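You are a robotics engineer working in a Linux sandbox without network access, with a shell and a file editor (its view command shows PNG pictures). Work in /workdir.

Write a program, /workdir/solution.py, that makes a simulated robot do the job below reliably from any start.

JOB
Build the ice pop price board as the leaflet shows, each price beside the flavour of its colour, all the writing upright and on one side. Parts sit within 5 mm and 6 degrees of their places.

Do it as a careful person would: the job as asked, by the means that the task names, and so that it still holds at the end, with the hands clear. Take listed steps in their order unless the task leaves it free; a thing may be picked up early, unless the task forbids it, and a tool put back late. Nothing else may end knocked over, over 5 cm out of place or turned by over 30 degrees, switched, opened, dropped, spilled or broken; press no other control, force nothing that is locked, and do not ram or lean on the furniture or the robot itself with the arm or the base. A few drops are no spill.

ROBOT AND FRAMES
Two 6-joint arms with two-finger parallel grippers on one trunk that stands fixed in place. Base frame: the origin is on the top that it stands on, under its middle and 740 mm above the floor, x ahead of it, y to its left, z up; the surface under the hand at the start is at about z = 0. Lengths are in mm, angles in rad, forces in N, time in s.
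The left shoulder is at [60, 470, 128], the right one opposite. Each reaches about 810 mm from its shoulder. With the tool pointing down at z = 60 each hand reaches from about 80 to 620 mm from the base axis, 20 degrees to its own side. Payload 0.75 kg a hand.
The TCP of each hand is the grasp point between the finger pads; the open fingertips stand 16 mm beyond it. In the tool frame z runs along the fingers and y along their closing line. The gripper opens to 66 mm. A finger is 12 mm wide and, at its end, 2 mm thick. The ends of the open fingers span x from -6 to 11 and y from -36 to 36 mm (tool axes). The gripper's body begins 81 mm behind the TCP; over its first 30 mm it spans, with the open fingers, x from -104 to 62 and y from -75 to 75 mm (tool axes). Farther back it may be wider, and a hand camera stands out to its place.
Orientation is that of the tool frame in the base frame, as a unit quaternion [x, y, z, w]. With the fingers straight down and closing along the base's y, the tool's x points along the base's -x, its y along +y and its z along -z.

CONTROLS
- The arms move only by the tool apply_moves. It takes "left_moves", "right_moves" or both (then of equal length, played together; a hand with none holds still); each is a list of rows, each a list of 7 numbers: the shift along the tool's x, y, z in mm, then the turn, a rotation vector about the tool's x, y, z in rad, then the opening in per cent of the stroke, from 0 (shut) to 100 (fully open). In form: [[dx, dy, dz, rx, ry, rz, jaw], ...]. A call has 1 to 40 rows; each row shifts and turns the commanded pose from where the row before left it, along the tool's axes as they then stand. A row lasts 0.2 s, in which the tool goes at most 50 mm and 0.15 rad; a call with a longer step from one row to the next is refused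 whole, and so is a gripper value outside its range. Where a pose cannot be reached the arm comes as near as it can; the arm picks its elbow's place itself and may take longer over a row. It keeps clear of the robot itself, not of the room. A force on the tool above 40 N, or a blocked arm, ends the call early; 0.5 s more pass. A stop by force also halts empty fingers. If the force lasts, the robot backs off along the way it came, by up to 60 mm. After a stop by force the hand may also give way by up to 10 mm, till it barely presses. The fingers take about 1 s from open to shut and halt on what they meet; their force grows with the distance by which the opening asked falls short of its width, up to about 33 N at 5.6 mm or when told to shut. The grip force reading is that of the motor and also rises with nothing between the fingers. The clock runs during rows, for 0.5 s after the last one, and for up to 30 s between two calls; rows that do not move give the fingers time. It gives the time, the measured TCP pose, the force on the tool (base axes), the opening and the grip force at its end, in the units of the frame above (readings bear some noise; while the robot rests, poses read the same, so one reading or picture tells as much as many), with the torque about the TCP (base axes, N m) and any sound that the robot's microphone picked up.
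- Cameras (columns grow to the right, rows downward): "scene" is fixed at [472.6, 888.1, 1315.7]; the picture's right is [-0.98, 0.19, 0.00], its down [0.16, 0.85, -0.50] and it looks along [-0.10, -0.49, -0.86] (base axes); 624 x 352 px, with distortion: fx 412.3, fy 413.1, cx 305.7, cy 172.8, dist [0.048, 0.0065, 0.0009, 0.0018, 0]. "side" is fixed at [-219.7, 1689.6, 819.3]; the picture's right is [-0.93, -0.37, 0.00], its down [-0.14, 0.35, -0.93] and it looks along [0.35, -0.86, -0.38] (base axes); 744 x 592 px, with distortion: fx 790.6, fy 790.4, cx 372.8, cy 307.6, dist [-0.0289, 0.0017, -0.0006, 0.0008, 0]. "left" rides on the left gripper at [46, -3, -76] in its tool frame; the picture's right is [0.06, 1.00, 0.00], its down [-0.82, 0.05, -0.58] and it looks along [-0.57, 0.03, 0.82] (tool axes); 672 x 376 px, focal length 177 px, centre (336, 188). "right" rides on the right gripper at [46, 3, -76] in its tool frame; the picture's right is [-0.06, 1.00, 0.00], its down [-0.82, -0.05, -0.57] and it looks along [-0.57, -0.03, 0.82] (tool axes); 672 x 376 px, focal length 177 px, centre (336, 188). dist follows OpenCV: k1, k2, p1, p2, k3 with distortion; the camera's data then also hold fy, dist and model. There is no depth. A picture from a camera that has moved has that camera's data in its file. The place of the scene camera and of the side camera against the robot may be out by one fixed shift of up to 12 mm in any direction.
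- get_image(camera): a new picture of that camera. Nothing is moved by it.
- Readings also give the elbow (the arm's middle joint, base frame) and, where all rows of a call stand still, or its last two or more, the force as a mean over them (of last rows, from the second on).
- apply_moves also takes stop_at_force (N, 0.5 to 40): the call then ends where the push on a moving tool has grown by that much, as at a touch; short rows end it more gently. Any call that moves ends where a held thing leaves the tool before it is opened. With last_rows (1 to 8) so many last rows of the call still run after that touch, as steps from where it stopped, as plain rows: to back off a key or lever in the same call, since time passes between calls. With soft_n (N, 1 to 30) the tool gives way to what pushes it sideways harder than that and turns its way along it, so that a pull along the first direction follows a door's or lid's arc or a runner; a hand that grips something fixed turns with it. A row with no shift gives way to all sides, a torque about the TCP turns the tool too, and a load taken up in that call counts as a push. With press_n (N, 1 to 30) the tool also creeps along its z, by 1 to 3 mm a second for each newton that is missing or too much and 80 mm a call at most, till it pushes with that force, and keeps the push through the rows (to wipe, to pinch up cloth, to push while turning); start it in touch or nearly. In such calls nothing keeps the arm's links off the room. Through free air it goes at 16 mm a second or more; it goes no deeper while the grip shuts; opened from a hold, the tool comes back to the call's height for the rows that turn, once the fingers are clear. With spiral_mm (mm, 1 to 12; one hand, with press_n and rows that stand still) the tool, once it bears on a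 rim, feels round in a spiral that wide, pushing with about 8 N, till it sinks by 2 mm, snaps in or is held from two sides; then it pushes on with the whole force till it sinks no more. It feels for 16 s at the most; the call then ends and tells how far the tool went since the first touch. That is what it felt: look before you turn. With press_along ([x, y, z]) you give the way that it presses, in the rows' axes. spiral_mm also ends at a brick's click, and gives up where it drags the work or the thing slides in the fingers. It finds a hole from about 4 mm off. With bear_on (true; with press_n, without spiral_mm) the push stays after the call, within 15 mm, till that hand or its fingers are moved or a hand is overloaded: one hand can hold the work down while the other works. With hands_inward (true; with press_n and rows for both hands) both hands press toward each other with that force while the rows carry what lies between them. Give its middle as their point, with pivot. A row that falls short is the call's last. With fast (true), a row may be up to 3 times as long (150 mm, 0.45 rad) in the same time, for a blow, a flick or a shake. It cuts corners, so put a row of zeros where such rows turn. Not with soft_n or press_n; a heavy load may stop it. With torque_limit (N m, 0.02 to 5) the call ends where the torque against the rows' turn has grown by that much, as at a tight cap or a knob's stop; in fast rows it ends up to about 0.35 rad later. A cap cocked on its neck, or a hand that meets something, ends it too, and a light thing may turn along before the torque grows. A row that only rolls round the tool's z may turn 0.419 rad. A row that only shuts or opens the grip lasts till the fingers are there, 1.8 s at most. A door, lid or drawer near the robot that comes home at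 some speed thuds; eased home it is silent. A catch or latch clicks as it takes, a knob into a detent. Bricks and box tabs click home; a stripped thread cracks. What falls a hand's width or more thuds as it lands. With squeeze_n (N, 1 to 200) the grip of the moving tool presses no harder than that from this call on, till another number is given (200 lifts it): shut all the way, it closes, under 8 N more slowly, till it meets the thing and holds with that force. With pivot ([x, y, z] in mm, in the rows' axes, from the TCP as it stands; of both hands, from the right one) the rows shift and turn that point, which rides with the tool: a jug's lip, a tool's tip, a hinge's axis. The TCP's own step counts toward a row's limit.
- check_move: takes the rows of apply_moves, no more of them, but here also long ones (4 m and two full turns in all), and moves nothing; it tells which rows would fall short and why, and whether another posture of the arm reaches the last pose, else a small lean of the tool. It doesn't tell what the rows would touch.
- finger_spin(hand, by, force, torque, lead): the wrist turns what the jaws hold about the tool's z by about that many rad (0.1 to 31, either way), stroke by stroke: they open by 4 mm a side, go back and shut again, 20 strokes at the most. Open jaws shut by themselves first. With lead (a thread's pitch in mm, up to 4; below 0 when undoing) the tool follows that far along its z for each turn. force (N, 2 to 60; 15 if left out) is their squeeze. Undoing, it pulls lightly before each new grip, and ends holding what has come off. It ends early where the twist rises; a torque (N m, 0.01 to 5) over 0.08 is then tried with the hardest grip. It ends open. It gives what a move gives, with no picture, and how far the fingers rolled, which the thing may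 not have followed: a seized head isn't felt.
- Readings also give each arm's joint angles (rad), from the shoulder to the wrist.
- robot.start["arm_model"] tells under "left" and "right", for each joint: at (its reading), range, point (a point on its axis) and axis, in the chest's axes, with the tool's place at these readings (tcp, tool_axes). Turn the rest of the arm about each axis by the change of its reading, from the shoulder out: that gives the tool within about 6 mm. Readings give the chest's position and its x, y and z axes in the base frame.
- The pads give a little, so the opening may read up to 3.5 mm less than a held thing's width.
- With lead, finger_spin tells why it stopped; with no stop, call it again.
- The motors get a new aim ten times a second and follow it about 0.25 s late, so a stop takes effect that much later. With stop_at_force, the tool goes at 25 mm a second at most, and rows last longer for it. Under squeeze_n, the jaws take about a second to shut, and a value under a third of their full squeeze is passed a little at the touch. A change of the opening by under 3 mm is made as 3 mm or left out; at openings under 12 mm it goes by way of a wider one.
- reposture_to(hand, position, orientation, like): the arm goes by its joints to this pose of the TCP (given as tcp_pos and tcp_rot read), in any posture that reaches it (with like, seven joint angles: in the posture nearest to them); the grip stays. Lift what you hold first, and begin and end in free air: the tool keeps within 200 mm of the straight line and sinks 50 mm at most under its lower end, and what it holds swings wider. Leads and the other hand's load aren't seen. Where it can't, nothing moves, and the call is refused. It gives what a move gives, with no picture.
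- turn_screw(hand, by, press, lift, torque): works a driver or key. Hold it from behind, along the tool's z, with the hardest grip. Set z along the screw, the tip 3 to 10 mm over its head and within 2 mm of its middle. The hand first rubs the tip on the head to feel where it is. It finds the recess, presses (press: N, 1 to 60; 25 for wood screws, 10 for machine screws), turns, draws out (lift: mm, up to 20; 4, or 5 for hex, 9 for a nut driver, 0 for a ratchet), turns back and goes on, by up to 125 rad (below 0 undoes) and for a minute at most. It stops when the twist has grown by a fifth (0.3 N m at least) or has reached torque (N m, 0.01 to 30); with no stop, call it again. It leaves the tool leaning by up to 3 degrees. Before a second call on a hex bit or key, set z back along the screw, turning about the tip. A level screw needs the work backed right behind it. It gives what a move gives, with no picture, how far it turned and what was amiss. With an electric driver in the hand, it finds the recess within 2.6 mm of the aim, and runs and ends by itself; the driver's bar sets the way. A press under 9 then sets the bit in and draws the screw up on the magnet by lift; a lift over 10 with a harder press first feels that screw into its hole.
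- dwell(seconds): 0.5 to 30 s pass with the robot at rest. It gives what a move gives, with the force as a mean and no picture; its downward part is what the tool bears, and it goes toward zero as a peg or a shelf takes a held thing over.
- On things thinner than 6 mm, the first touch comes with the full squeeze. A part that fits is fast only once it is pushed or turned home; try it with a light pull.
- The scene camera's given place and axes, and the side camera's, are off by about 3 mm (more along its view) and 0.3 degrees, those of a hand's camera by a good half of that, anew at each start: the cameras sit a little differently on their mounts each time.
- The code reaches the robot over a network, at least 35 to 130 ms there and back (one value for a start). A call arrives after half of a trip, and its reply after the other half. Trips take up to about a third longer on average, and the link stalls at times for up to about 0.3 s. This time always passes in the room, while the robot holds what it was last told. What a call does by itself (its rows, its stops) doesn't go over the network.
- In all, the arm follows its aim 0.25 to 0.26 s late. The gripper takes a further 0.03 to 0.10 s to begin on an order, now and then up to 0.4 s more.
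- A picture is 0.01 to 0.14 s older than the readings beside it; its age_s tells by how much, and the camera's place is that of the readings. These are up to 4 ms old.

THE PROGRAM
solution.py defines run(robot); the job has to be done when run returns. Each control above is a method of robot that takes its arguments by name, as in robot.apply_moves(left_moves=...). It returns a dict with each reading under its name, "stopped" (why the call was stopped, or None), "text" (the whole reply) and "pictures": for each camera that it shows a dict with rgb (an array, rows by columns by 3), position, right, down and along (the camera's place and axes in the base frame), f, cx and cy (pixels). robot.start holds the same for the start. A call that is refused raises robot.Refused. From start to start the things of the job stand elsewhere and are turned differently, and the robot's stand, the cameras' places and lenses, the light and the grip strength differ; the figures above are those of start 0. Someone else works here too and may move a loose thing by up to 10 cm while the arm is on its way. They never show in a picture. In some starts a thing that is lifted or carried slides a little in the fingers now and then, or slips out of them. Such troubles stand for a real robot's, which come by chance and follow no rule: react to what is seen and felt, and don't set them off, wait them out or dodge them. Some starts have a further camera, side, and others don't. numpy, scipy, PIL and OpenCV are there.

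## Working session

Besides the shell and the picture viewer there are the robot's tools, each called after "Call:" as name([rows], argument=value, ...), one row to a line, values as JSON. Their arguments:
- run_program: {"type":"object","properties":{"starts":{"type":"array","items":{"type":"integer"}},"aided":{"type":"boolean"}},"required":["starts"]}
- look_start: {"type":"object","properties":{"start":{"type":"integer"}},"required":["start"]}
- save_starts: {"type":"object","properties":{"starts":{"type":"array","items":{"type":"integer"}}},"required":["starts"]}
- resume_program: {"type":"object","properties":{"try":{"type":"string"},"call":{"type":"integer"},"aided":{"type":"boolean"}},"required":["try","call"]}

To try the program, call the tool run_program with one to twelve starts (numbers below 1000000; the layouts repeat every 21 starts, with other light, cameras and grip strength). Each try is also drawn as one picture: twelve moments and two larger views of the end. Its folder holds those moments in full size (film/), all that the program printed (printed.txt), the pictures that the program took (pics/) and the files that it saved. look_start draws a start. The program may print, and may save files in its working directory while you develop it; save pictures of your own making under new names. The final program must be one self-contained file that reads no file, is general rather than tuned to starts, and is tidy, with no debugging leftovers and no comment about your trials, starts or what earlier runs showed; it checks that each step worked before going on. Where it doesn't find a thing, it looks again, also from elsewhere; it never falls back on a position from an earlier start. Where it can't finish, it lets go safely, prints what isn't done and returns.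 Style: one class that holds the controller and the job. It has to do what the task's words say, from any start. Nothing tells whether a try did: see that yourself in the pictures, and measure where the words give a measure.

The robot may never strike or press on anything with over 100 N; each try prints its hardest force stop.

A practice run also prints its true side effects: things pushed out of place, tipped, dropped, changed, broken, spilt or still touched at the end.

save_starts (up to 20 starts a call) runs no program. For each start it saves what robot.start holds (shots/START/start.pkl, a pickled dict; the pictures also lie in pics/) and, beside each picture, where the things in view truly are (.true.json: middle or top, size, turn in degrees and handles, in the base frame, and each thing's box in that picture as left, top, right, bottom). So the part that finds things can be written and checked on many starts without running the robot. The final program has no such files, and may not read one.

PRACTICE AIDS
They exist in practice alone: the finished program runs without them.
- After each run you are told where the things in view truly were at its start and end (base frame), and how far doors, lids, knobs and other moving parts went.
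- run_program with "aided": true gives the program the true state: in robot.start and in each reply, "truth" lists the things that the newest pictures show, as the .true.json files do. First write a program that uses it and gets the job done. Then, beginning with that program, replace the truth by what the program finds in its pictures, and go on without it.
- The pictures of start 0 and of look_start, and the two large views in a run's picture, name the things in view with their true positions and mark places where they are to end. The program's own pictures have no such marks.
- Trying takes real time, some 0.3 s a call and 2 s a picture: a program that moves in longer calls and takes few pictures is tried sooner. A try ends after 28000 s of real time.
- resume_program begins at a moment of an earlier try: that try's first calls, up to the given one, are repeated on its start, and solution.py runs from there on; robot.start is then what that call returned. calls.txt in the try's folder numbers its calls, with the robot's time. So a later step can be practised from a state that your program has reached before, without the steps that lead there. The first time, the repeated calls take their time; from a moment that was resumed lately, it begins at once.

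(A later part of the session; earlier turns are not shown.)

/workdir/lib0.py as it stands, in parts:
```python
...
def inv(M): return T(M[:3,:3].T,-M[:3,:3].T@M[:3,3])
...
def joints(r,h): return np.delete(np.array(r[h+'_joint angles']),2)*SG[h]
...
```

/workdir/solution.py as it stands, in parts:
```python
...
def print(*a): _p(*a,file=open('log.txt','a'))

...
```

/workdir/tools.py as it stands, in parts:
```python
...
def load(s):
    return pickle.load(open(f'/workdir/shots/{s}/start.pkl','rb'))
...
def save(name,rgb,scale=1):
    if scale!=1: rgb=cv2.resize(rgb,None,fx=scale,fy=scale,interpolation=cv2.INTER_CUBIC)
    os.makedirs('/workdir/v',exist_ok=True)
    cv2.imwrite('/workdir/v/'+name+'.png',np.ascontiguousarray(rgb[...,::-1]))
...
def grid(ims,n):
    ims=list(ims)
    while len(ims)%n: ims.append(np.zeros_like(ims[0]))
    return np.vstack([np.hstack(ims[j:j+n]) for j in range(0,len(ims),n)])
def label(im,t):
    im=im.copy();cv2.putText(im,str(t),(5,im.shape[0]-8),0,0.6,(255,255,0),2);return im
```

```bash
mkdir -p /workdir/src && cd /workdir/src && cat > 1_geometry.py <<'E'
"""Builds the ice pop price board: three posts, five rows of slat and price tile, the headboard.

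Both arms are calibrated on the way against the things that their cameras see: one Kalman filter
holds the arms' errors and the places of all things, and is fed by the things' edges in each picture.
Lengths are in mm, angles in rad. Poses are 4 x 4 matrices; most functions also take stacks of them.
"""
from types import SimpleNamespace

import cv2
import numpy as np
from numpy.linalg import inv, norm
from scipy.spatial.transform import Rotation

HANDS = ("left", "right")
OTHER = {"left": "right", "right": "left"}
X, Y, Z = np.eye(3)


# ---------------------------------------------------------------- geometry

def frame(shift=(0, 0, 0), turn=(0, 0, 0)):
    """The pose with this shift and this rotation vector."""
    shift, turn = np.broadcast_arrays(np.asarray(shift, float), np.asarray(turn, float))
    pose = np.zeros(shift.shape[:-1] + (4, 4))
    rotation = Rotation.from_rotvec(turn.reshape(-1, 3).copy()).as_matrix()
    pose[..., :3, :3] = rotation.reshape(shift.shape[:-1] + (3, 3))
    pose[..., :3, 3] = shift
    pose[..., 3, 3] = 1
    return pose


def from_axes(x, y, z, origin):
    pose = frame(origin + 0 * z)
    pose[..., :3, :3] = np.stack(np.broadcast_arrays(x, y, z), -1)
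    return pose


def from_twist(vector):
    return frame(vector[..., :3], vector[..., 3:])


def twist(pose):
    """Shift and rotation vector of a pose, as six numbers."""
    turn = Rotation.from_matrix(pose[..., :3, :3].reshape(-1, 3, 3)).as_rotvec()
    return np.concatenate([pose[..., :3, 3], turn.reshape(pose.shape[:-2] + (3,))], -1)


def unit(vector):
    return vector / (norm(vector, axis=-1, keepdims=True) + 1e-12)


def moved(pose, points):
    """The points (any shape) as carried by each of the poses."""
    flat = np.reshape(points, (-1, 3)) @ np.swapaxes(pose[..., :3, :3], -1, -2) + pose[..., None, :3, 3]
    return flat.reshape(pose.shape[:-2] + np.shape(points))


def raised(pose, heights):
    return frame(np.multiply.outer(heights, Z)) @ pose


def span(size):
    return (-size, size) if np.isscalar(size) else tuple(sorted(size))


def solid(x, y, z, top_x=None, top_y=None):
    """Eight corners: a rectangle at the first height and one at the second. A number n means -n..n."""
    levels = ((x, y, z[0]), (x if top_x is None else top_x, y if top_y is None else top_y, z[1]))
    return np.array([(a, b, height) for xs, ys, height in levels for b in span(ys) for a in span(xs)], float)


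FACES = np.array([(0, 2, 4, 6), (1, 3, 5, 7), (0, 1, 4, 5), (2, 3, 6, 7), (0, 1, 2, 3), (4, 5, 6, 7)])
EDGES = np.array([(a, a + bit) for a in range(8) for bit in (1, 2, 4) if not a & bit])


def planes(solids):
    """Outward normals and offsets of the solids' faces."""
    corners = solids[..., FACES, :]
    normals = unit(np.cross(corners[..., 3, :] - corners[..., 0, :], corners[..., 2, :] - corners[..., 1, :]))
    outward = corners.mean(-2) - solids.mean(-2, keepdims=True)
    normals *= np.sign((normals * outward).sum(-1, keepdims=True))
    return normals, (normals * corners[..., 0, :]).sum(-1)


def separation(moving, fixed, enough=30.0):
    """For each set of moving solids, a lower bound on its distance to the fixed ones."""
    def beyond(faces, corners):
        return ((faces[0] @ np.swapaxes(corners, -1, -2)).min(-1) - faces[1]).max(-1)

    low, high = moving.min(2)[:, :, None], moving.max(2)[:, :, None]
    apart = np.maximum(low - fixed.max(1), fixed.min(1) - high).max(-1)
    sets, first, second = np.nonzero(apart < enough)
    result = np.full(len(moving), enough)
    if len(sets):
        near = moving[sets, first]
        gaps = np.maximum(beyond(planes(near), fixed[second]), beyond([p[second] for p in planes(fixed)], near))
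        np.minimum.at(result, sets, np.maximum(gaps, apart[sets, first, second]))
    return result


def cast(solids, rays):
    """Where rays from the origin first hit: multiple of the ray, index of the solid (or -1), normal."""
    normals, offsets = planes(solids)
    slope = (rays @ normals.reshape(-1, 3).T).reshape(len(rays), -1, 6)
    reach = offsets / np.where(abs(slope) < 1e-9, 1e-9, slope)
    entries = np.where(slope < -1e-9, reach, -np.inf)
    entry = entries.max(-1)
    entry[(entry < 1e-3) | (entry >= np.where(slope < -1e-9, np.inf, reach).min(-1))] = 1e9
    rows, index = np.arange(len(rays)), entry.argmin(1)
    depth = entry[rows, index]
    hit = depth < 1e9
    return depth, np.where(hit, index, -1), normals[index, entries[rows, index].argmax(-1)] * hit[:, None]


# ---------------------------------------------------------------- the robot

SHOULDER = {"left": np.array([60.0, 470, 128]), "right": np.array([60.0, -470, 128])}
JOINT_SIGNS = {"left": np.array([-1, 1, 1, -1, 1, -1]), "right": np.ones(6)}
ELBOW, FOREARM, WRIST_TO_TCP, STROKE = np.array([60.0, 0, 300]), 300.0, 199.7, 66.0
JOINT_LOW = np.array([-2.6, -1.4, 0.5, -1.9, 0.3, -2.95])
JOINT_HIGH = np.array([2.6, 1.17, 2.95, 1.9, 2.13, 2.95])
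JOINT_LEVERS = np.array([500, 550, 400, 220, 260, 160])
FRICTION_LAG = np.array([5, 8, 7, 6, 2, 6]) / 1000
DOWN = frame(turn=np.pi * Y)

# The error of an arm: joint offsets, then twists of its base, its tool, its camera, and a part that
# changes as the arm moves.
OFFSETS, BASE, TOOL, MOUNT, SLOP = (slice(6 * i, 6 * i + 6) for i in range(5))
ARM_SIGMA = np.array([0.015, 0.006, 0.01, 0.05, 0.02, 0.05, 1, 1, 1.5, 0.008, 0.008, 0.001,
                      3, 2, 3, 0.004, 0.004, 0.02, 1, 1, 1, 0.003, 0.003, 0.003,
                      0.6, 0.6, 0.6, 0.002, 0.002, 0.002])

UPPER_ARM_SHAPE = np.array([solid(28, 42, (20, 325)), solid((0, 90), 42, (272, 330))])
FOREARM_SHAPE = np.array([solid(32, 38, (0, 200)), solid(28, 34, (200, 325))])
GRIPPER_SHAPE = np.array([solid((-20, 26), 75, (-104, -81)), solid(22, 32, (-142, -104)),
                          solid((40, 62), 12, (-100, -73)), solid((-104, -58), 23, (-135, -88)),
                          solid((-62, 50), 12, (-140, -104)), solid(30, 32, (-225, -142))])
ROBOT_STAND = np.array([solid(42, 42, (0, 50)), solid(36, 36, (50, 105)),
                        solid((-23, 13), 18, (100, 600), (-178, -142)), solid((-190, -60), 50, (600, 780))]
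                       + [block + SHOULDER[hand] * (1, 1, 0) for hand in HANDS
                          for block in (solid(85, 85, (0, 20)), solid(52, 52, (20, 146)))])
ROOM = np.array([solid(1500, 1500, (-200, 0)), solid((800, 1000), 1500, (0, 1500))])


def hand_shape(gap):
    fingers = []
    for side in (-1, 1):
        root = (side * gap / 2, side * (gap / 2 + 24))
        fingers += [solid((-25, 30), root, (-42, 16), (-5, 7), (side * gap / 2, side * (gap / 2 + 2))),
                    solid((-18, 24), root, (-81, -42), (-25, 30))]
    return np.concatenate([fingers, GRIPPER_SHAPE])


def link_poses(hand, q):
    """Poses of the upper arm, the forearm and the tool for these joint angles."""
    upper = frame(SHOULDER[hand], Z * q[..., 0:1]) @ frame(turn=Y * q[..., 1:2])
    fore = upper @ frame(ELBOW, Y * q[..., 2:3])
    wrist = fore @ frame(FOREARM * Z, Z * q[..., 3:4]) @ frame(turn=Y * q[..., 4:5])
    return upper, fore, wrist @ frame(WRIST_TO_TCP * Z, Z * q[..., 5:6])


def joint_angles(hand, tool):
    """Joint angles for these tool poses; where out of reach, those of the stretched arm."""
    x, y, z = np.moveaxis(tool[..., :3, 3] - WRIST_TO_TCP * tool[..., :3, 2] - SHOULDER[hand], -1, 0)
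    upper, kink = norm(ELBOW), np.arctan2(ELBOW[0], ELBOW[2])
    bend = np.arccos(np.clip((x * x + y * y + z * z - upper ** 2 - FOREARM ** 2) / (2 * upper * FOREARM), -1, 1))
    lean = np.arctan2(np.hypot(x, y), z) - np.arctan2(FOREARM * np.sin(bend), upper + FOREARM * np.cos(bend))
    waist = np.arctan2(y, x)
    rest = inv(frame(turn=np.multiply.outer(waist, Z)) @ frame(turn=np.multiply.outer(lean + bend, Y))) @ tool
    return np.stack([waist, lean - kink, bend + kink, np.arctan2(rest[..., 1, 2], rest[..., 0, 2]),
                     np.arccos(np.clip(rest[..., 2, 2], -1, 1)), np.arctan2(rest[..., 2, 1], -rest[..., 2, 0])], -1)


def base_error(hand, errors):
    plate = frame(SHOULDER[hand] * (1, 1, 0))
    return plate @ from_twist(errors[..., BASE]) @ inv(plate)


def true_links(hand, q, errors):
    """As link_poses, for an arm with these errors."""
    upper, fore, tool = (base_error(hand, errors) @ link for link in link_poses(hand, q + errors[..., OFFSETS]))
    return upper, fore, tool @ from_twist(errors[..., TOOL] + errors[..., SLOP])


def effort(step):
    """About how far the hand and its load sweep in this step of the joints."""
    return norm(step * JOINT_LEVERS, axis=-1)


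E
cd .. && cat > t1.py <<'E'
from tools import *
exec(open('src/1_geometry.py').read())
L=pickle.load(open('runs/003_start4/log.pkl','rb'))
ims=[];last=None
for r in L:
    if 'time' in r:last=r
    if r['pictures'] and 'jaw' in r['kind']:
        h=list(r['pictures'])[0];p=r['pictures'][h]
        H=frame(last[h+'_tcp_pos'],Rotation.from_quat(last[h+'_tcp_rot']).as_rotvec())
        C=from_axes(p['right'],p['down'],p['along'],p['position']);M=inv(H)@C
        S=moved(inv(M),hand_shape(last[h+'_finger_gap']))
        u,v=np.meshgrid(np.arange(672),np.arange(376));rays=np.stack([(u+.5-336)/177.4,(v+.5-188)/177.4,1+0*u],-1).reshape(-1,3)
        m=np.concatenate([cast(S,x)[1] for x in np.array_split(rays,20)]).reshape(376,672)>=0
        im=p['rgb'].copy();im[m]=im[m]//2+np.array([0,0,110],np.uint8);ims.append(label(im,last[h+'_finger_gap']))
print(len(ims),M.round(4));save('a',grid(ims[::2][:9],3))
q=np.random.uniform(JOINT_LOW,JOINT_HIGH,(5,6));print((joint_angles('left',link_poses('left',q)[2])-q).round(5))
E
python t1.py
```

```text
16 [[-6.05000e-02 -8.15700e-01 -5.75300e-01  4.54342e+01]
 [ 9.98200e-01 -5.04000e-02 -3.35000e-02  2.71610e+00]
 [-1.70000e-03 -5.76300e-01  8.17200e-01 -7.64540e+01]
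 [ 0.00000e+00  0.00000e+00  0.00000e+00  1.00000e+00]]
[[ 3.14159  0.37644  0.      -3.33255  0.65325  0.24756]
 [ 0.      -0.       0.       0.      -0.      -0.     ]
 [ 0.      -0.       0.      -0.      -0.      -0.     ]
 [-3.14159  0.83478  0.      -3.13855 -0.17005  0.5539 ]
 [ 0.      -0.       0.       0.       0.      -0.     ]]
```

View /workdir/v/a.png

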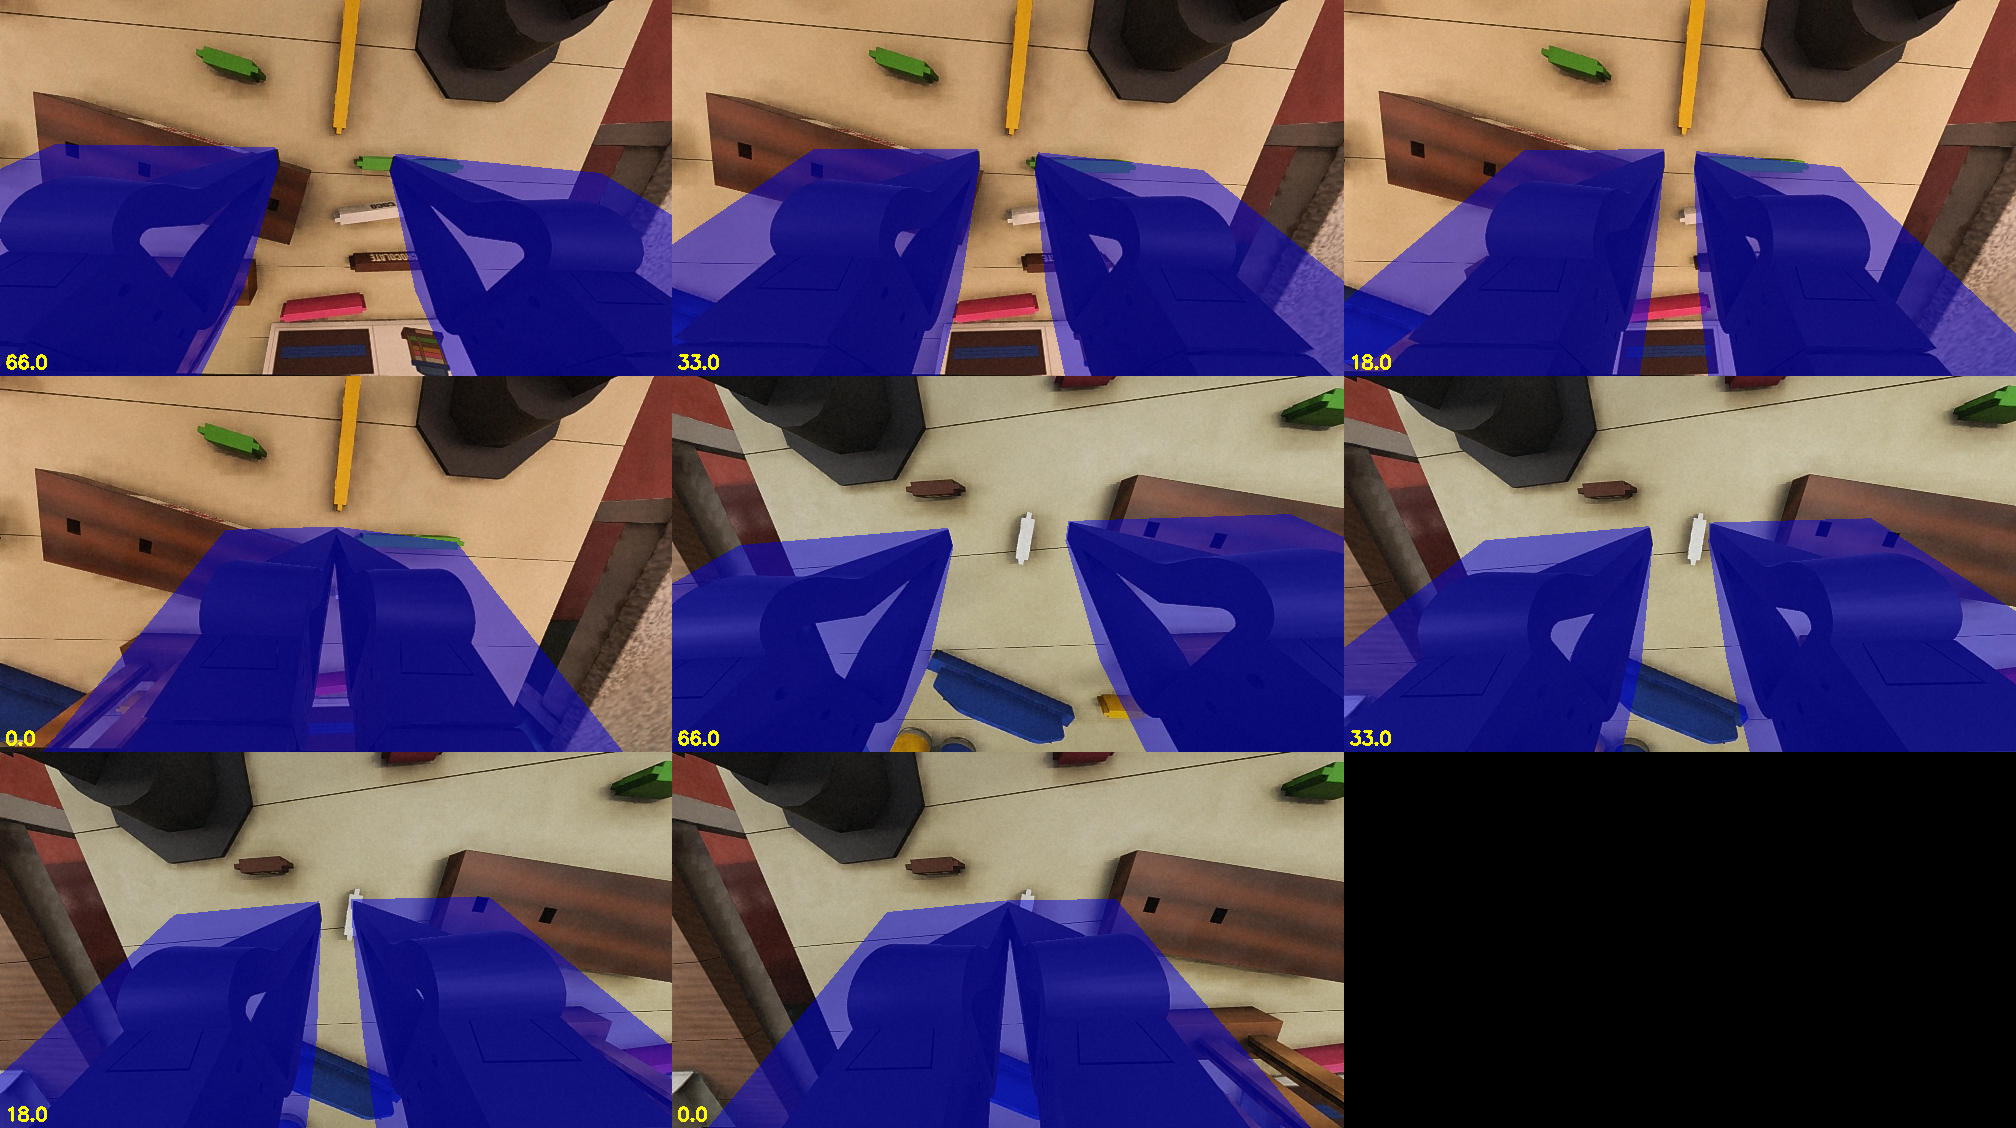

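```bash
cd /workdir/src && cat > 2_parts.py <<'E'
# ---------------------------------------------------------------- the things

# A part's frame has x along the board and z up; its writing faces -y. A post's origin is at its shoulder.
ROWS = ("green", "brown", "yellow", "pink", "white")
SOCKETS = (-131.0, 45.0, 131.0)
FOOT_TOP, BLOCK_TOP, POST_TOP, PIN_TOP, TENON, ROW_HEIGHT = 40.0, 37.0, 162.0, 176.0, 30.0, 32.0

SHAPES = {
    "foot": np.array([solid(170, 60, (0, FOOT_TOP))]),
    "block": np.array([solid(100, 35, (0, BLOCK_TOP))]),
    "post": np.array([solid(13, (4.4 * side, 12 * side), (0, 157.5)) for side in (-1, 1)]
                     + [solid(13, (4.4 * side, 12 * side), (157.5, POST_TOP), None, (7.4 * side, 12 * side))
                        for side in (-1, 1)]
                     + [solid(5, 8, (0, 157.5)), solid(7, 9, (-27, 0)), solid(5, 7, (-TENON, -27), 7, 9)]),
    "slat": np.array([solid(74, 9, (0, ROW_HEIGHT)), solid(82, 3.3, (0, ROW_HEIGHT))]),
    "tile": np.array([solid(29, 9, (0, ROW_HEIGHT)), solid(37, 3.3, (0, ROW_HEIGHT))]),
    "headboard": np.array([solid(150, 15, (0, 22)), solid(122, 4, (22, 56)), solid(122, 4, (56, 78), 70)]),
    "leaflet": np.array([solid(210, 96, (0, 265), None, (34, 40))]),
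}
# What takes up room as well, but has no sharp edges to be measured.
ROUND_SHAPES = {"post": np.array([solid(4, 4, (157.5, PIN_TOP))])}
BULK = {kind: np.concatenate([shape, ROUND_SHAPES.get(kind, shape[:0])]) for kind, shape in SHAPES.items()}


E
cat > 4_motion.py <<'E'
# ---------------------------------------------------------------- the job

HOME = (240, 390, 320, -30, 0)
# Poses of the left hand (the right one's are mirrored): x, y, z, then heading and lean in degrees.
SURVEY = ((300, 200, 300, 0, 0), (330, 150, 300, 0, 20), (340, 170, 310, 0, -24), (360, 260, 330, -10, -44),
          (300, 170, 300, -80, -20), (300, 190, 300, -90, 0), (320, 340, 310, -90, 0), (330, 420, 320, 0, -15),
          (290, 400, 310, 0, 12), (330, 400, 320, 70, -20))
UNSURVEYED = np.array([solid((150, 800), 700, (0, 215)), solid((480, 800), 700, (0, 270))])


def stand_pose(hand, x, y, z, heading, lean):
    side = 1 if hand == "left" else -1
    return frame((x, side * y, z), side * np.radians(heading) * Z) @ DOWN @ frame(turn=np.radians(lean) * Y)


class PriceBoard:
    """Holds the robot and what is known about the table, and builds the board."""

    def __init__(self, robot):
        self.robot = robot
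        self.random = np.random.default_rng(0)
        self.things = []
        self.unknown = UNSURVEYED
        self.covariance = np.diag(np.tile(ARM_SIGMA, 2) ** 2)
        self.arms = {}
        for index, hand in enumerate(HANDS):
            picture = robot.start["pictures"][hand]
            tool = frame(robot.start[hand + "_tcp_pos"], Rotation.from_quat(robot.start[hand + "_tcp_rot"]).as_rotvec())
            camera = from_axes(picture["right"], picture["down"], picture["along"], picture["position"])
            self.arms[hand] = SimpleNamespace(
                q=None, aim=None, gap=STROKE, opening=STROKE, load=None, table_tint=None,
                lag=np.array([-FRICTION_LAG, FRICTION_LAG]), mount=from_twist(twist(inv(tool) @ camera)),
                errors=np.zeros(len(ARM_SIGMA)), slots=np.arange(len(ARM_SIGMA)) + index * len(ARM_SIGMA))
        self.read(robot.start)

    # ------------------------------------------------------------ where things are

    def tool(self, hand):
        return true_links(hand, self.arms[hand].q, self.arms[hand].errors)[2]

    def pose(self, thing):
        """The thing's pose on the table; that of a held thing is kept in the frame of the tool."""
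        return self.tool(thing.holder) @ thing.pose if thing.holder else thing.pose

    def joints(self, hand, tool):
        """Joint readings at which the tool truly has these poses."""
        errors = self.arms[hand].errors
        ideal = inv(base_error(hand, errors)) @ tool @ inv(from_twist(errors[TOOL] + errors[SLOP]))
        return joint_angles(hand, ideal) - errors[OFFSETS]

    def body(self, hand, q, gap=None):
        """The arm's solids at these joint angles: upper arm first, then forearm, then hand."""
        shapes = UPPER_ARM_SHAPE, FOREARM_SHAPE, hand_shape(self.arms[hand].gap if gap is None else gap)
        links = true_links(hand, q, self.arms[hand].errors)
        return np.concatenate([moved(link, shape) for link, shape in zip(links, shapes)], -3)

    def obstacles(self, without=()):
        shapes = [moved(thing.pose, BULK[thing.kind]) for thing in self.things
                  if thing.pose is not None and not thing.holder and not any(thing is t for t in without)]
        return np.concatenate([ROOM, ROBOT_STAND, self.unknown] + shapes)

    def loaded_body(self, hand, q):
        load, body = self.arms[hand].load, self.body(hand, q)
        if load is None:
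            return body
        tool = true_links(hand, q, self.arms[hand].errors)[2]
        return np.concatenate([body, moved(tool @ load.pose, BULK[load.kind])], -3)

    def room(self, hand, q, obstacles, gap=None):
        """Clearance of the arm at each row of joint angles (with its load, if no gap is given)."""
        body = self.loaded_body(hand, q) if gap is None else self.body(hand, q, gap)
        clearance = separation(body[:, 1:], obstacles)
        return np.where(((q > JOINT_LOW) & (q < JOINT_HIGH)).all(1), clearance, -99)

    def other_arm(self, hand):
        return self.loaded_body(OTHER[hand], self.arms[OTHER[hand]].q)

    # ------------------------------------------------------------ moving

    def read(self, reply):
        for hand, arm in self.arms.items():
            tool = link_poses(hand, np.delete(reply[hand + "_joint angles"], 2) * JOINT_SIGNS[hand])[2]
            tool[:3, 3] = reply[hand + "_tcp_pos"]
            q = joint_angles(hand, tool)
            if arm.q is not None:
                kept, slop = np.exp(-effort(q - arm.q) / 250), arm.slots[SLOP]
                arm.errors[SLOP] *= kept
                self.covariance[slop] *= kept
                self.covariance[:, slop] *= kept
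                self.covariance[slop, slop] += (1 - kept ** 2) * ARM_SIGMA[SLOP] ** 2
            arm.q, arm.gap = q, reply[hand + "_finger_gap"]

    def synchronise(self, hand):
        """Makes the commanded pose, from which all rows count, equal to the measured one."""
        arm = self.arms[hand]
        tool = link_poses(hand, arm.q)[2]
        try:
            self.read(self.robot.reposture_to(
                hand=hand, position=tool[:3, 3].tolist(), orientation=Rotation.from_matrix(tool[:3, :3]).as_quat().tolist(),
                like=np.insert(arm.q * JOINT_SIGNS[hand], 2, 0).tolist()))
        except self.robot.Refused:
            pass
        arm.aim = arm.q.copy()

    def play(self, hand, aims):
        """Commands these joint angles in turn. Raises RuntimeError if the arm is stopped or loses its load."""
        arm = self.arms[hand]
        for first in range(0, len(aims), 40):
            batch = aims[first:first + 40]
            poses = link_poses(hand, np.vstack([arm.aim, batch]))[2]
            rows = [step + [min(100.0, 100 * arm.opening / STROKE)] for step in twist(inv(poses[:-1]) @ poses[1:]).tolist()]
            reply = self.robot.apply_moves(**{hand + "_moves": rows})
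            self.read(reply)
            arm.aim = batch[-1]
            if reply["stopped"]:
                arm.aim = arm.q.copy()
                if "measured one" not in reply["stopped"]:
                    self.synchronise(hand)
            self.check_loads(reply["stopped"] or "")
            if reply["stopped"]:
                raise RuntimeError(reply["stopped"])

    def follow(self, hand, path, slack=0.0015, free=True):
        """Runs along a path of joint angles, each joint aimed ahead by the lag that its friction causes."""
        arm = self.arms[hand]
        lag, mark, side, aims = arm.aim - arm.q, arm.q, np.full(6, -1), [arm.aim]
        for q in path:
            moving = abs(q - mark) > slack
            side = np.where(moving, q > mark, side)
            mark = np.where(moving, q, mark)
            aim = np.where(side < 0, arm.q + lag, q + arm.lag[side, range(6)])
            poses = link_poses(hand, np.array([aims[-1], aim]))[2]
            step = twist(inv(poses[0]) @ poses[1])
            count = int(max(norm(step[:3]) / 47, norm(step[3:]) / 0.14)) + 1
            aims += list(np.linspace(aims[-1], aim, count + 1)[1:])
        self.play(hand, np.array(aims[1:]))
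        if free:
            driven = np.nonzero(side >= 0)[0]
            arm.lag[side[driven], driven] = np.clip(arm.aim - arm.q, -0.04, 0.04)[driven]

    def settle(self, hand, tool, tolerance=0.4):
        """Corrects the pose until the tool is this near to the given one."""
        for _ in range(5):
            miss = twist(inv(tool) @ self.tool(hand))
            if max(norm(miss[:3]), 90 * norm(miss[3:])) < tolerance:
                return
            self.follow(hand, [self.joints(hand, tool)], slack=0.0003)

    def glide(self, hand, tool, step=14.0, free=True):
        """Moves the tool along a straight line."""
        start = self.tool(hand)
        way = twist(inv(start) @ tool)
        count = int(max(norm(way[:3]), 250 * norm(way[3:])) / step) + 1
        poses = start @ from_twist(np.outer(np.arange(1, count + 1) / count, way))
        self.follow(hand, self.joints(hand, poses), free=free)

    def set_opening(self, hand, opening):
        arm = self.arms[hand]
        if arm.opening != opening:
            arm.opening = opening
            self.play(hand, np.array([arm.aim] * 2))

    def route(self, hand, goal):
        """Corners of a path through free room to these joint angles, or None."""
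        start = self.arms[hand].q
        obstacles = np.concatenate([self.obstacles(), self.other_arm(hand)])
        ends = np.array([start, goal])
        end_room = self.room(hand, ends, obstacles)
        if end_room[1] < 0:
            return None

        def free(a, b):
            q = np.linspace(a, b, int(effort(b - a) / 25) + 2)
            needed = np.minimum(22, (end_room - 1 + 0.1 * effort(q[:, None] - ends)).min(1))
            return all((self.room(hand, q[i::3], obstacles) >= needed[i::3]).all() for i in range(min(3, len(q))))

        if free(start, goal):
            return [goal]
        poses = true_links(hand, ends, self.arms[hand].errors)[2]
        shifts = self.random.normal(size=(60, 3)) * np.linspace(0, 1, 60)[:, None] * (90, 90, 40) + 70 * Z
        near = self.joints(hand, frame(shifts)[:, None] @ poses).reshape(-1, 6)
        between = np.linspace(start, goal, 60) + self.random.normal(size=(60, 6)) * (.3, .3, .3, .4, .3, .6) - (0, .3, 0, 0, 0, 0)
        corners = np.vstack([near, between, self.joints(hand, stand_pose(hand, *HOME))])
        corners = np.vstack([ends, corners[self.room(hand, corners, obstacles) > 12]])
        lengths = effort(corners[:, None] - corners) + 60
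        checked = set()
        for _ in range(400):
            distances, before = dijkstra(lengths, indices=0, return_predecessors=True)
            if not np.isfinite(distances[1]):
                break
            chain = [1]
            while chain[0] != 0:
                chain.insert(0, before[chain[0]])
            for a, b in zip(chain, chain[1:]):
                if (a, b) not in checked and not free(corners[a], corners[b]):
                    lengths[a, b] = lengths[b, a] = np.inf
                    break
                checked.add((a, b))
            else:
                return list(corners[chain[1:]])
        return None

    def run_route(self, hand, corners):
        path = [self.arms[hand].q]
        for corner in corners:
            start, step = path[-1], corner - path[-1]
            poses = link_poses(hand, np.linspace(start, corner, 9))[2]
            ways = twist(inv(poses[:-1]) @ poses[1:])
            count = int(8 * max(norm(ways[:, :3], axis=1).max() / 42, norm(ways[:, 3:], axis=1).max() / 0.13)) + 2
            speeds = np.minimum(np.minimum(np.arange(count), np.arange(count)[::-1]) + 1, 2)
            path += list(start + np.outer(np.cumsum(speeds) / speeds.sum(), step))
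        self.follow(hand, path[1:])

    def travel(self, hand, tool, may_clear=True):
        """Takes the tool to this pose around all obstacles; the other arm makes way if it has to."""
        corners = self.route(hand, self.joints(hand, tool))
        if corners is None and may_clear:
            self.park(OTHER[hand])
            corners = self.route(hand, self.joints(hand, tool))
        if corners is None:
            raise RuntimeError(f"no free way for the {hand} arm")
        self.run_route(hand, corners)

    def park(self, hand):
        home = stand_pose(hand, *HOME)
        if effort(self.joints(hand, home) - self.arms[hand].q) > 30:
            self.travel(hand, home, may_clear=False)

E
sed -i 's/^from scipy.spatial.transform import Rotation/from scipy.sparse.csgraph import dijkstra\nfrom scipy.spatial.transform import Rotation/' 1_geometry.py
cat > collect.py <<'E'
    def check_loads(self, stopped): pass

import pickle, time
def run(robot):
    b = PriceBoard(robot); views = []; log = []
    for h in HANDS: b.synchronise(h)
    for h in HANDS: b.park(h)
    def shot(h, tag):
        p = robot.get_image(camera=h)["pictures"][h]
        views.append(dict(hand=h, tag=tag, pic=dict(p), q={k: a.q.copy() for k, a in b.arms.items()}, gap={k: a.gap for k, a in b.arms.items()}))
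    for h in HANDS:
        for i, s in enumerate(SURVEY):
            M = stand_pose(h, *s); t0 = time.process_time()
            b.travel(h, M); shot(h, 's%d' % i)
            if i in (0, 3, 6):
                for k in range(5):
                    log.append((h, i, k, twist(inv(M) @ b.tool(h)), b.arms[h].lag.copy()))
                    if k < 4: b.follow(h, [b.joints(h, M)], slack=0.0003)
                for d in ((0, 0, -12), (1.5, 0, 0), (0, -1.5, 0), (0, 0, -8), (0, 0, -8)):
                    M = frame(d) @ M; b.glide(h, M); log.append((h, i, d, twist(inv(M) @ b.tool(h)), b.arms[h].lag.copy()))
        b.park(h)
    pickle.dump(dict(views=views, log=log, start={k: v for k, v in robot.start.items()}), open('log.pkl', 'wb'))
E
cd .. && cat src/1_geometry.py src/2_parts.py src/4_motion.py src/collect.py > solution.py && cat > mock.py <<'E'
"""Kinematic stand-in for the robot: no pictures, dead band in the joints."""
import pickle, numpy as np
class Mock:
    class Refused(Exception): pass
    def __init__(s, S, start=0):
        s.S=S; s.start=pickle.load(open(f'/workdir/shots/{start}/start.pkl','rb'));s.t=0;s.calls=0
        s.q={h:np.delete(s.start[h+'_joint angles'],2)*S.JOINT_SIGNS[h] for h in S.HANDS};s.cmd={h:S.link_poses(h,s.q[h])[2] for h in S.HANDS};s.gap={h:66. for h in S.HANDS}
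    def reply(s):
        r=dict(stopped=None,time=s.t,heard=None)
        for h in s.q:
            r[h+'_joint angles']=np.insert(s.q[h]*s.S.JOINT_SIGNS[h],2,0);r[h+'_tcp_pos']=s.S.link_poses(h,s.q[h])[2][:3,3];r[h+'_finger_gap']=s.gap[h]
        return r
    def reposture_to(s,**k): return s.reply()
    def apply_moves(s,**k):
        S=s.S;s.calls+=1
        for h in S.HANDS:
            for row in k.get(h+'_moves',[]):
                assert np.linalg.norm(row[:3])<=50 and np.linalg.norm(row[3:6])<=.15,row
                s.cmd[h]=s.cmd[h]@S.from_twist(np.array(row[:6]));a=S.joint_angles(h,s.cmd[h]);d=np.array([6,9,8,7,2,7])/1000
                s.q[h]=np.clip(s.q[h],a-d,a+d);s.t+=.2;s.gap[h]=row[6]*.66
        s.t+=.6
        return s.reply()
    def get_image(s,camera): s.t+=.15;return dict(pictures={camera:s.start['pictures'][camera]})
E
cat > t1.py <<'E'
import solution as S, mock, time, numpy as np, os
from tools import *
os.chdir('/tmp');m=mock.Mock(S);t=time.time();S.run(m);print(m.t,m.calls,time.time()-t)
D=pickle.load(open('log.pkl','rb'));b=S.PriceBoard(mock.Mock(S))
xs,ys=np.meshgrid(np.arange(800,-60,-8),np.arange(720,-720,-8),indexing='ij');P=np.stack([xs,ys,0*xs+16],-1).reshape(-1,3);cov=0
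for v in D['views']:
    h=v['hand'];C=S.link_poses(h,v['q'][h])[2]@b.arms[h].mount;Pc=S.moved(S.inv(C),P);uv=Pc[:,:2]/Pc[:,2:]*177.4+[336,188]
    sol=S.moved(S.inv(C),np.concatenate([b.body(k,v['q'][k]) for k in S.HANDS]+[S.ROBOT_STAND]))
    ok=(Pc[:,2]>0)&(uv>0).all(1)&(uv<[672,376]).all(1)&(S.cast(sol,Pc)[0]>1)&(np.linalg.norm(Pc,axis=1)<650);cov=cov+ok
    if h=='left':print(v['tag'],v['q'][h].round(2))
save('a',cv2.applyColorMap((np.minimum(cov,8)*31).astype(np.uint8).reshape(xs.shape),cv2.COLORMAP_JET)[...,::-1],4)
E
python t1.py
```

```text
Traceback (most recent call last):
  File "/workdir/t1.py", line 3, in <module>
    os.chdir('/tmp');m=mock.Mock(S);t=time.time();S.run(m);print(m.t,m.calls,time.time()-t)
                                                  ~~~~~^^^
  File "/workdir/solution.py", line 456, in run
    b.travel(h, M); shot(h, 's%d' % i)
    ~~~~~~~~^^^^^^
  File "/workdir/solution.py", line 435, in travel
    raise RuntimeError(f"no free way for the {hand} arm")
RuntimeError: no free way for the left arm
```

View /workdir/v/a.png

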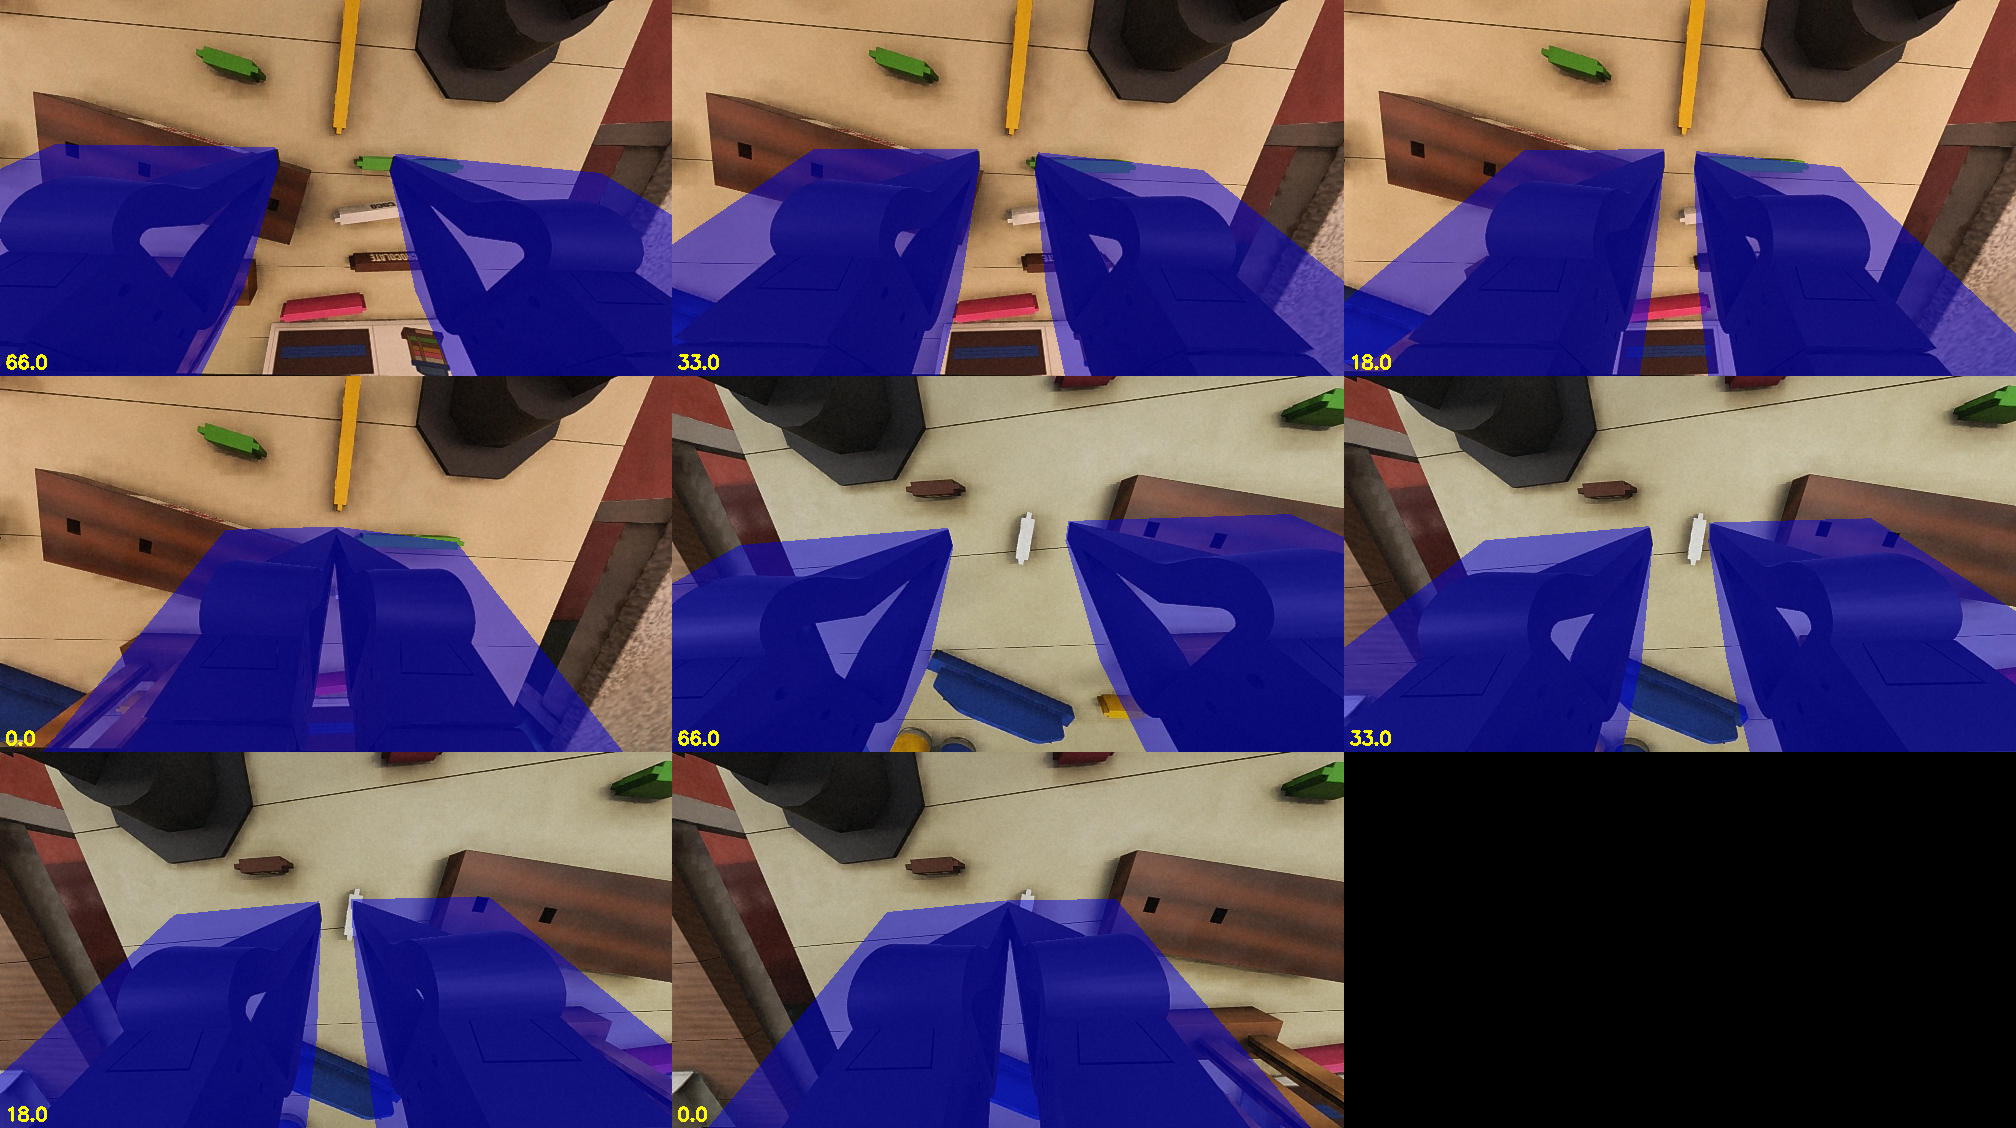

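```bash
cd /workdir && cat > t2.py <<'E'
import solution as S, mock, numpy as np
b=S.PriceBoard(mock.Mock(S))
for s in (S.HOME,)+S.SURVEY+((330,150,280,0,12),(290,400,290,0,8),(230,280,290,180,-20),(250,300,290,-150,-25),(250,330,290,150,-25),(330,400,310,60,-20),(300,420,300,70,-25)):
    q=b.joints('left',S.stand_pose('left',*s));print(s,q.round(2),b.room('left',q[None],b.obstacles()).round())
E
python t2.py
```

```text
(240, 390, 320, -30, 0) [-0.42 -0.48  1.72 -0.    1.9   0.11] [30.]
(300, 200, 300, 0, 0) [-0.84  0.04  1.29  0.    1.82 -0.84] [30.]
(330, 150, 300, 0, 20) [-0.76  0.48  0.68 -0.3   2.22 -0.91] [-99.]
(340, 170, 310, 0, -24) [-0.99  0.02  1.32  0.35  1.55 -0.95] [30.]
(360, 260, 330, -10, -44) [-0.85 -0.36  1.78  0.5   1.12 -0.76] [30.]
(300, 170, 300, -80, -20) [-0.8  -0.1   1.48 -0.2   1.47  0.59] [30.]
(300, 190, 300, -90, 0) [-0.86  0.06  1.25 -0.    1.83  0.71] [30.]
(320, 340, 310, -90, 0) [-0.46 -0.2   1.51 -0.    1.83  1.11] [30.]
(330, 420, 320, 0, -15) [-0.23 -0.41  1.69  0.06  1.6  -0.22] [30.]
(290, 400, 310, 0, 12) [-0.25 -0.23  1.56 -0.06  2.01 -0.27] [30.]
(330, 400, 320, 70, -20) [-0.5  -0.23  1.55  0.36  1.86 -1.62] [30.]
(330, 150, 280, 0, 12) [-0.8   0.35  0.93 -0.16  2.   -0.86] [30.]
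(290, 400, 290, 0, 8) [-0.27 -0.29  1.67 -0.04  1.89 -0.27] [30.]
(230, 280, 290, 180, -20) [-0.67 -0.17  1.6  -0.23  1.98  2.4 ] [30.]
(250, 300, 290, -150, -25) [-0.45 -0.21  1.66 -0.38  1.93  2.07] [30.]
(250, 330, 290, 150, -25) [-0.61 -0.12  1.57 -0.04  2.13  3.05] [-99.]
(330, 400, 310, 60, -20) [-0.5  -0.28  1.63  0.36  1.77 -1.47] [30.]
(300, 420, 300, 70, -25) [-0.55 -0.36  1.76  0.44  1.81 -1.68] [30.]
```

```bash
cd /workdir && python - <<'E'
import re
s=open('src/4_motion.py').read()
s=re.sub(r'SURVEY = \(.*?\)\)\n','''SURVEY = ((300, 200, 300, 0, 0), (200, 200, 290, 0, 8), (340, 170, 310, 0, -24), (360, 260, 330, -10, -44),
          (300, 170, 300, -80, -20), (280, 190, 300, -90, 0), (280, 340, 310, -90, 0), (330, 420, 320, 0, -15),
          (270, 400, 290, 0, 8), (330, 400, 310, 60, -20))
''',s,1,re.S)
open('src/4_motion.py','w').write(s)
E
cat src/1_geometry.py src/2_parts.py src/4_motion.py src/collect.py > solution.py && python t1.py
```

```text
99.80000000000038 78 0.19391751289367676
s0 [-0.84  0.03  1.29  0.    1.82 -0.84]
s1 [-1.01 -0.12  1.51 -0.12  1.83 -1.04]
s2 [-0.99  0.02  1.32  0.34  1.55 -0.95]
s3 [-0.85 -0.36  1.78  0.5   1.12 -0.76]
s4 [-0.8  -0.1   1.48 -0.2   1.47  0.59]
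s5 [-0.9   0.02  1.31 -0.    1.82  0.67]
s6 [-0.53 -0.31  1.62 -0.    1.83  1.04]
s7 [-0.23 -0.41  1.69  0.06  1.6  -0.22]
s8 [-0.29 -0.35  1.73 -0.04  1.9  -0.3 ]
s9 [-0.5  -0.28  1.63  0.36  1.77 -1.47]<stdin>:3: DeprecationWarning: 'count' is passed as positional argument
```

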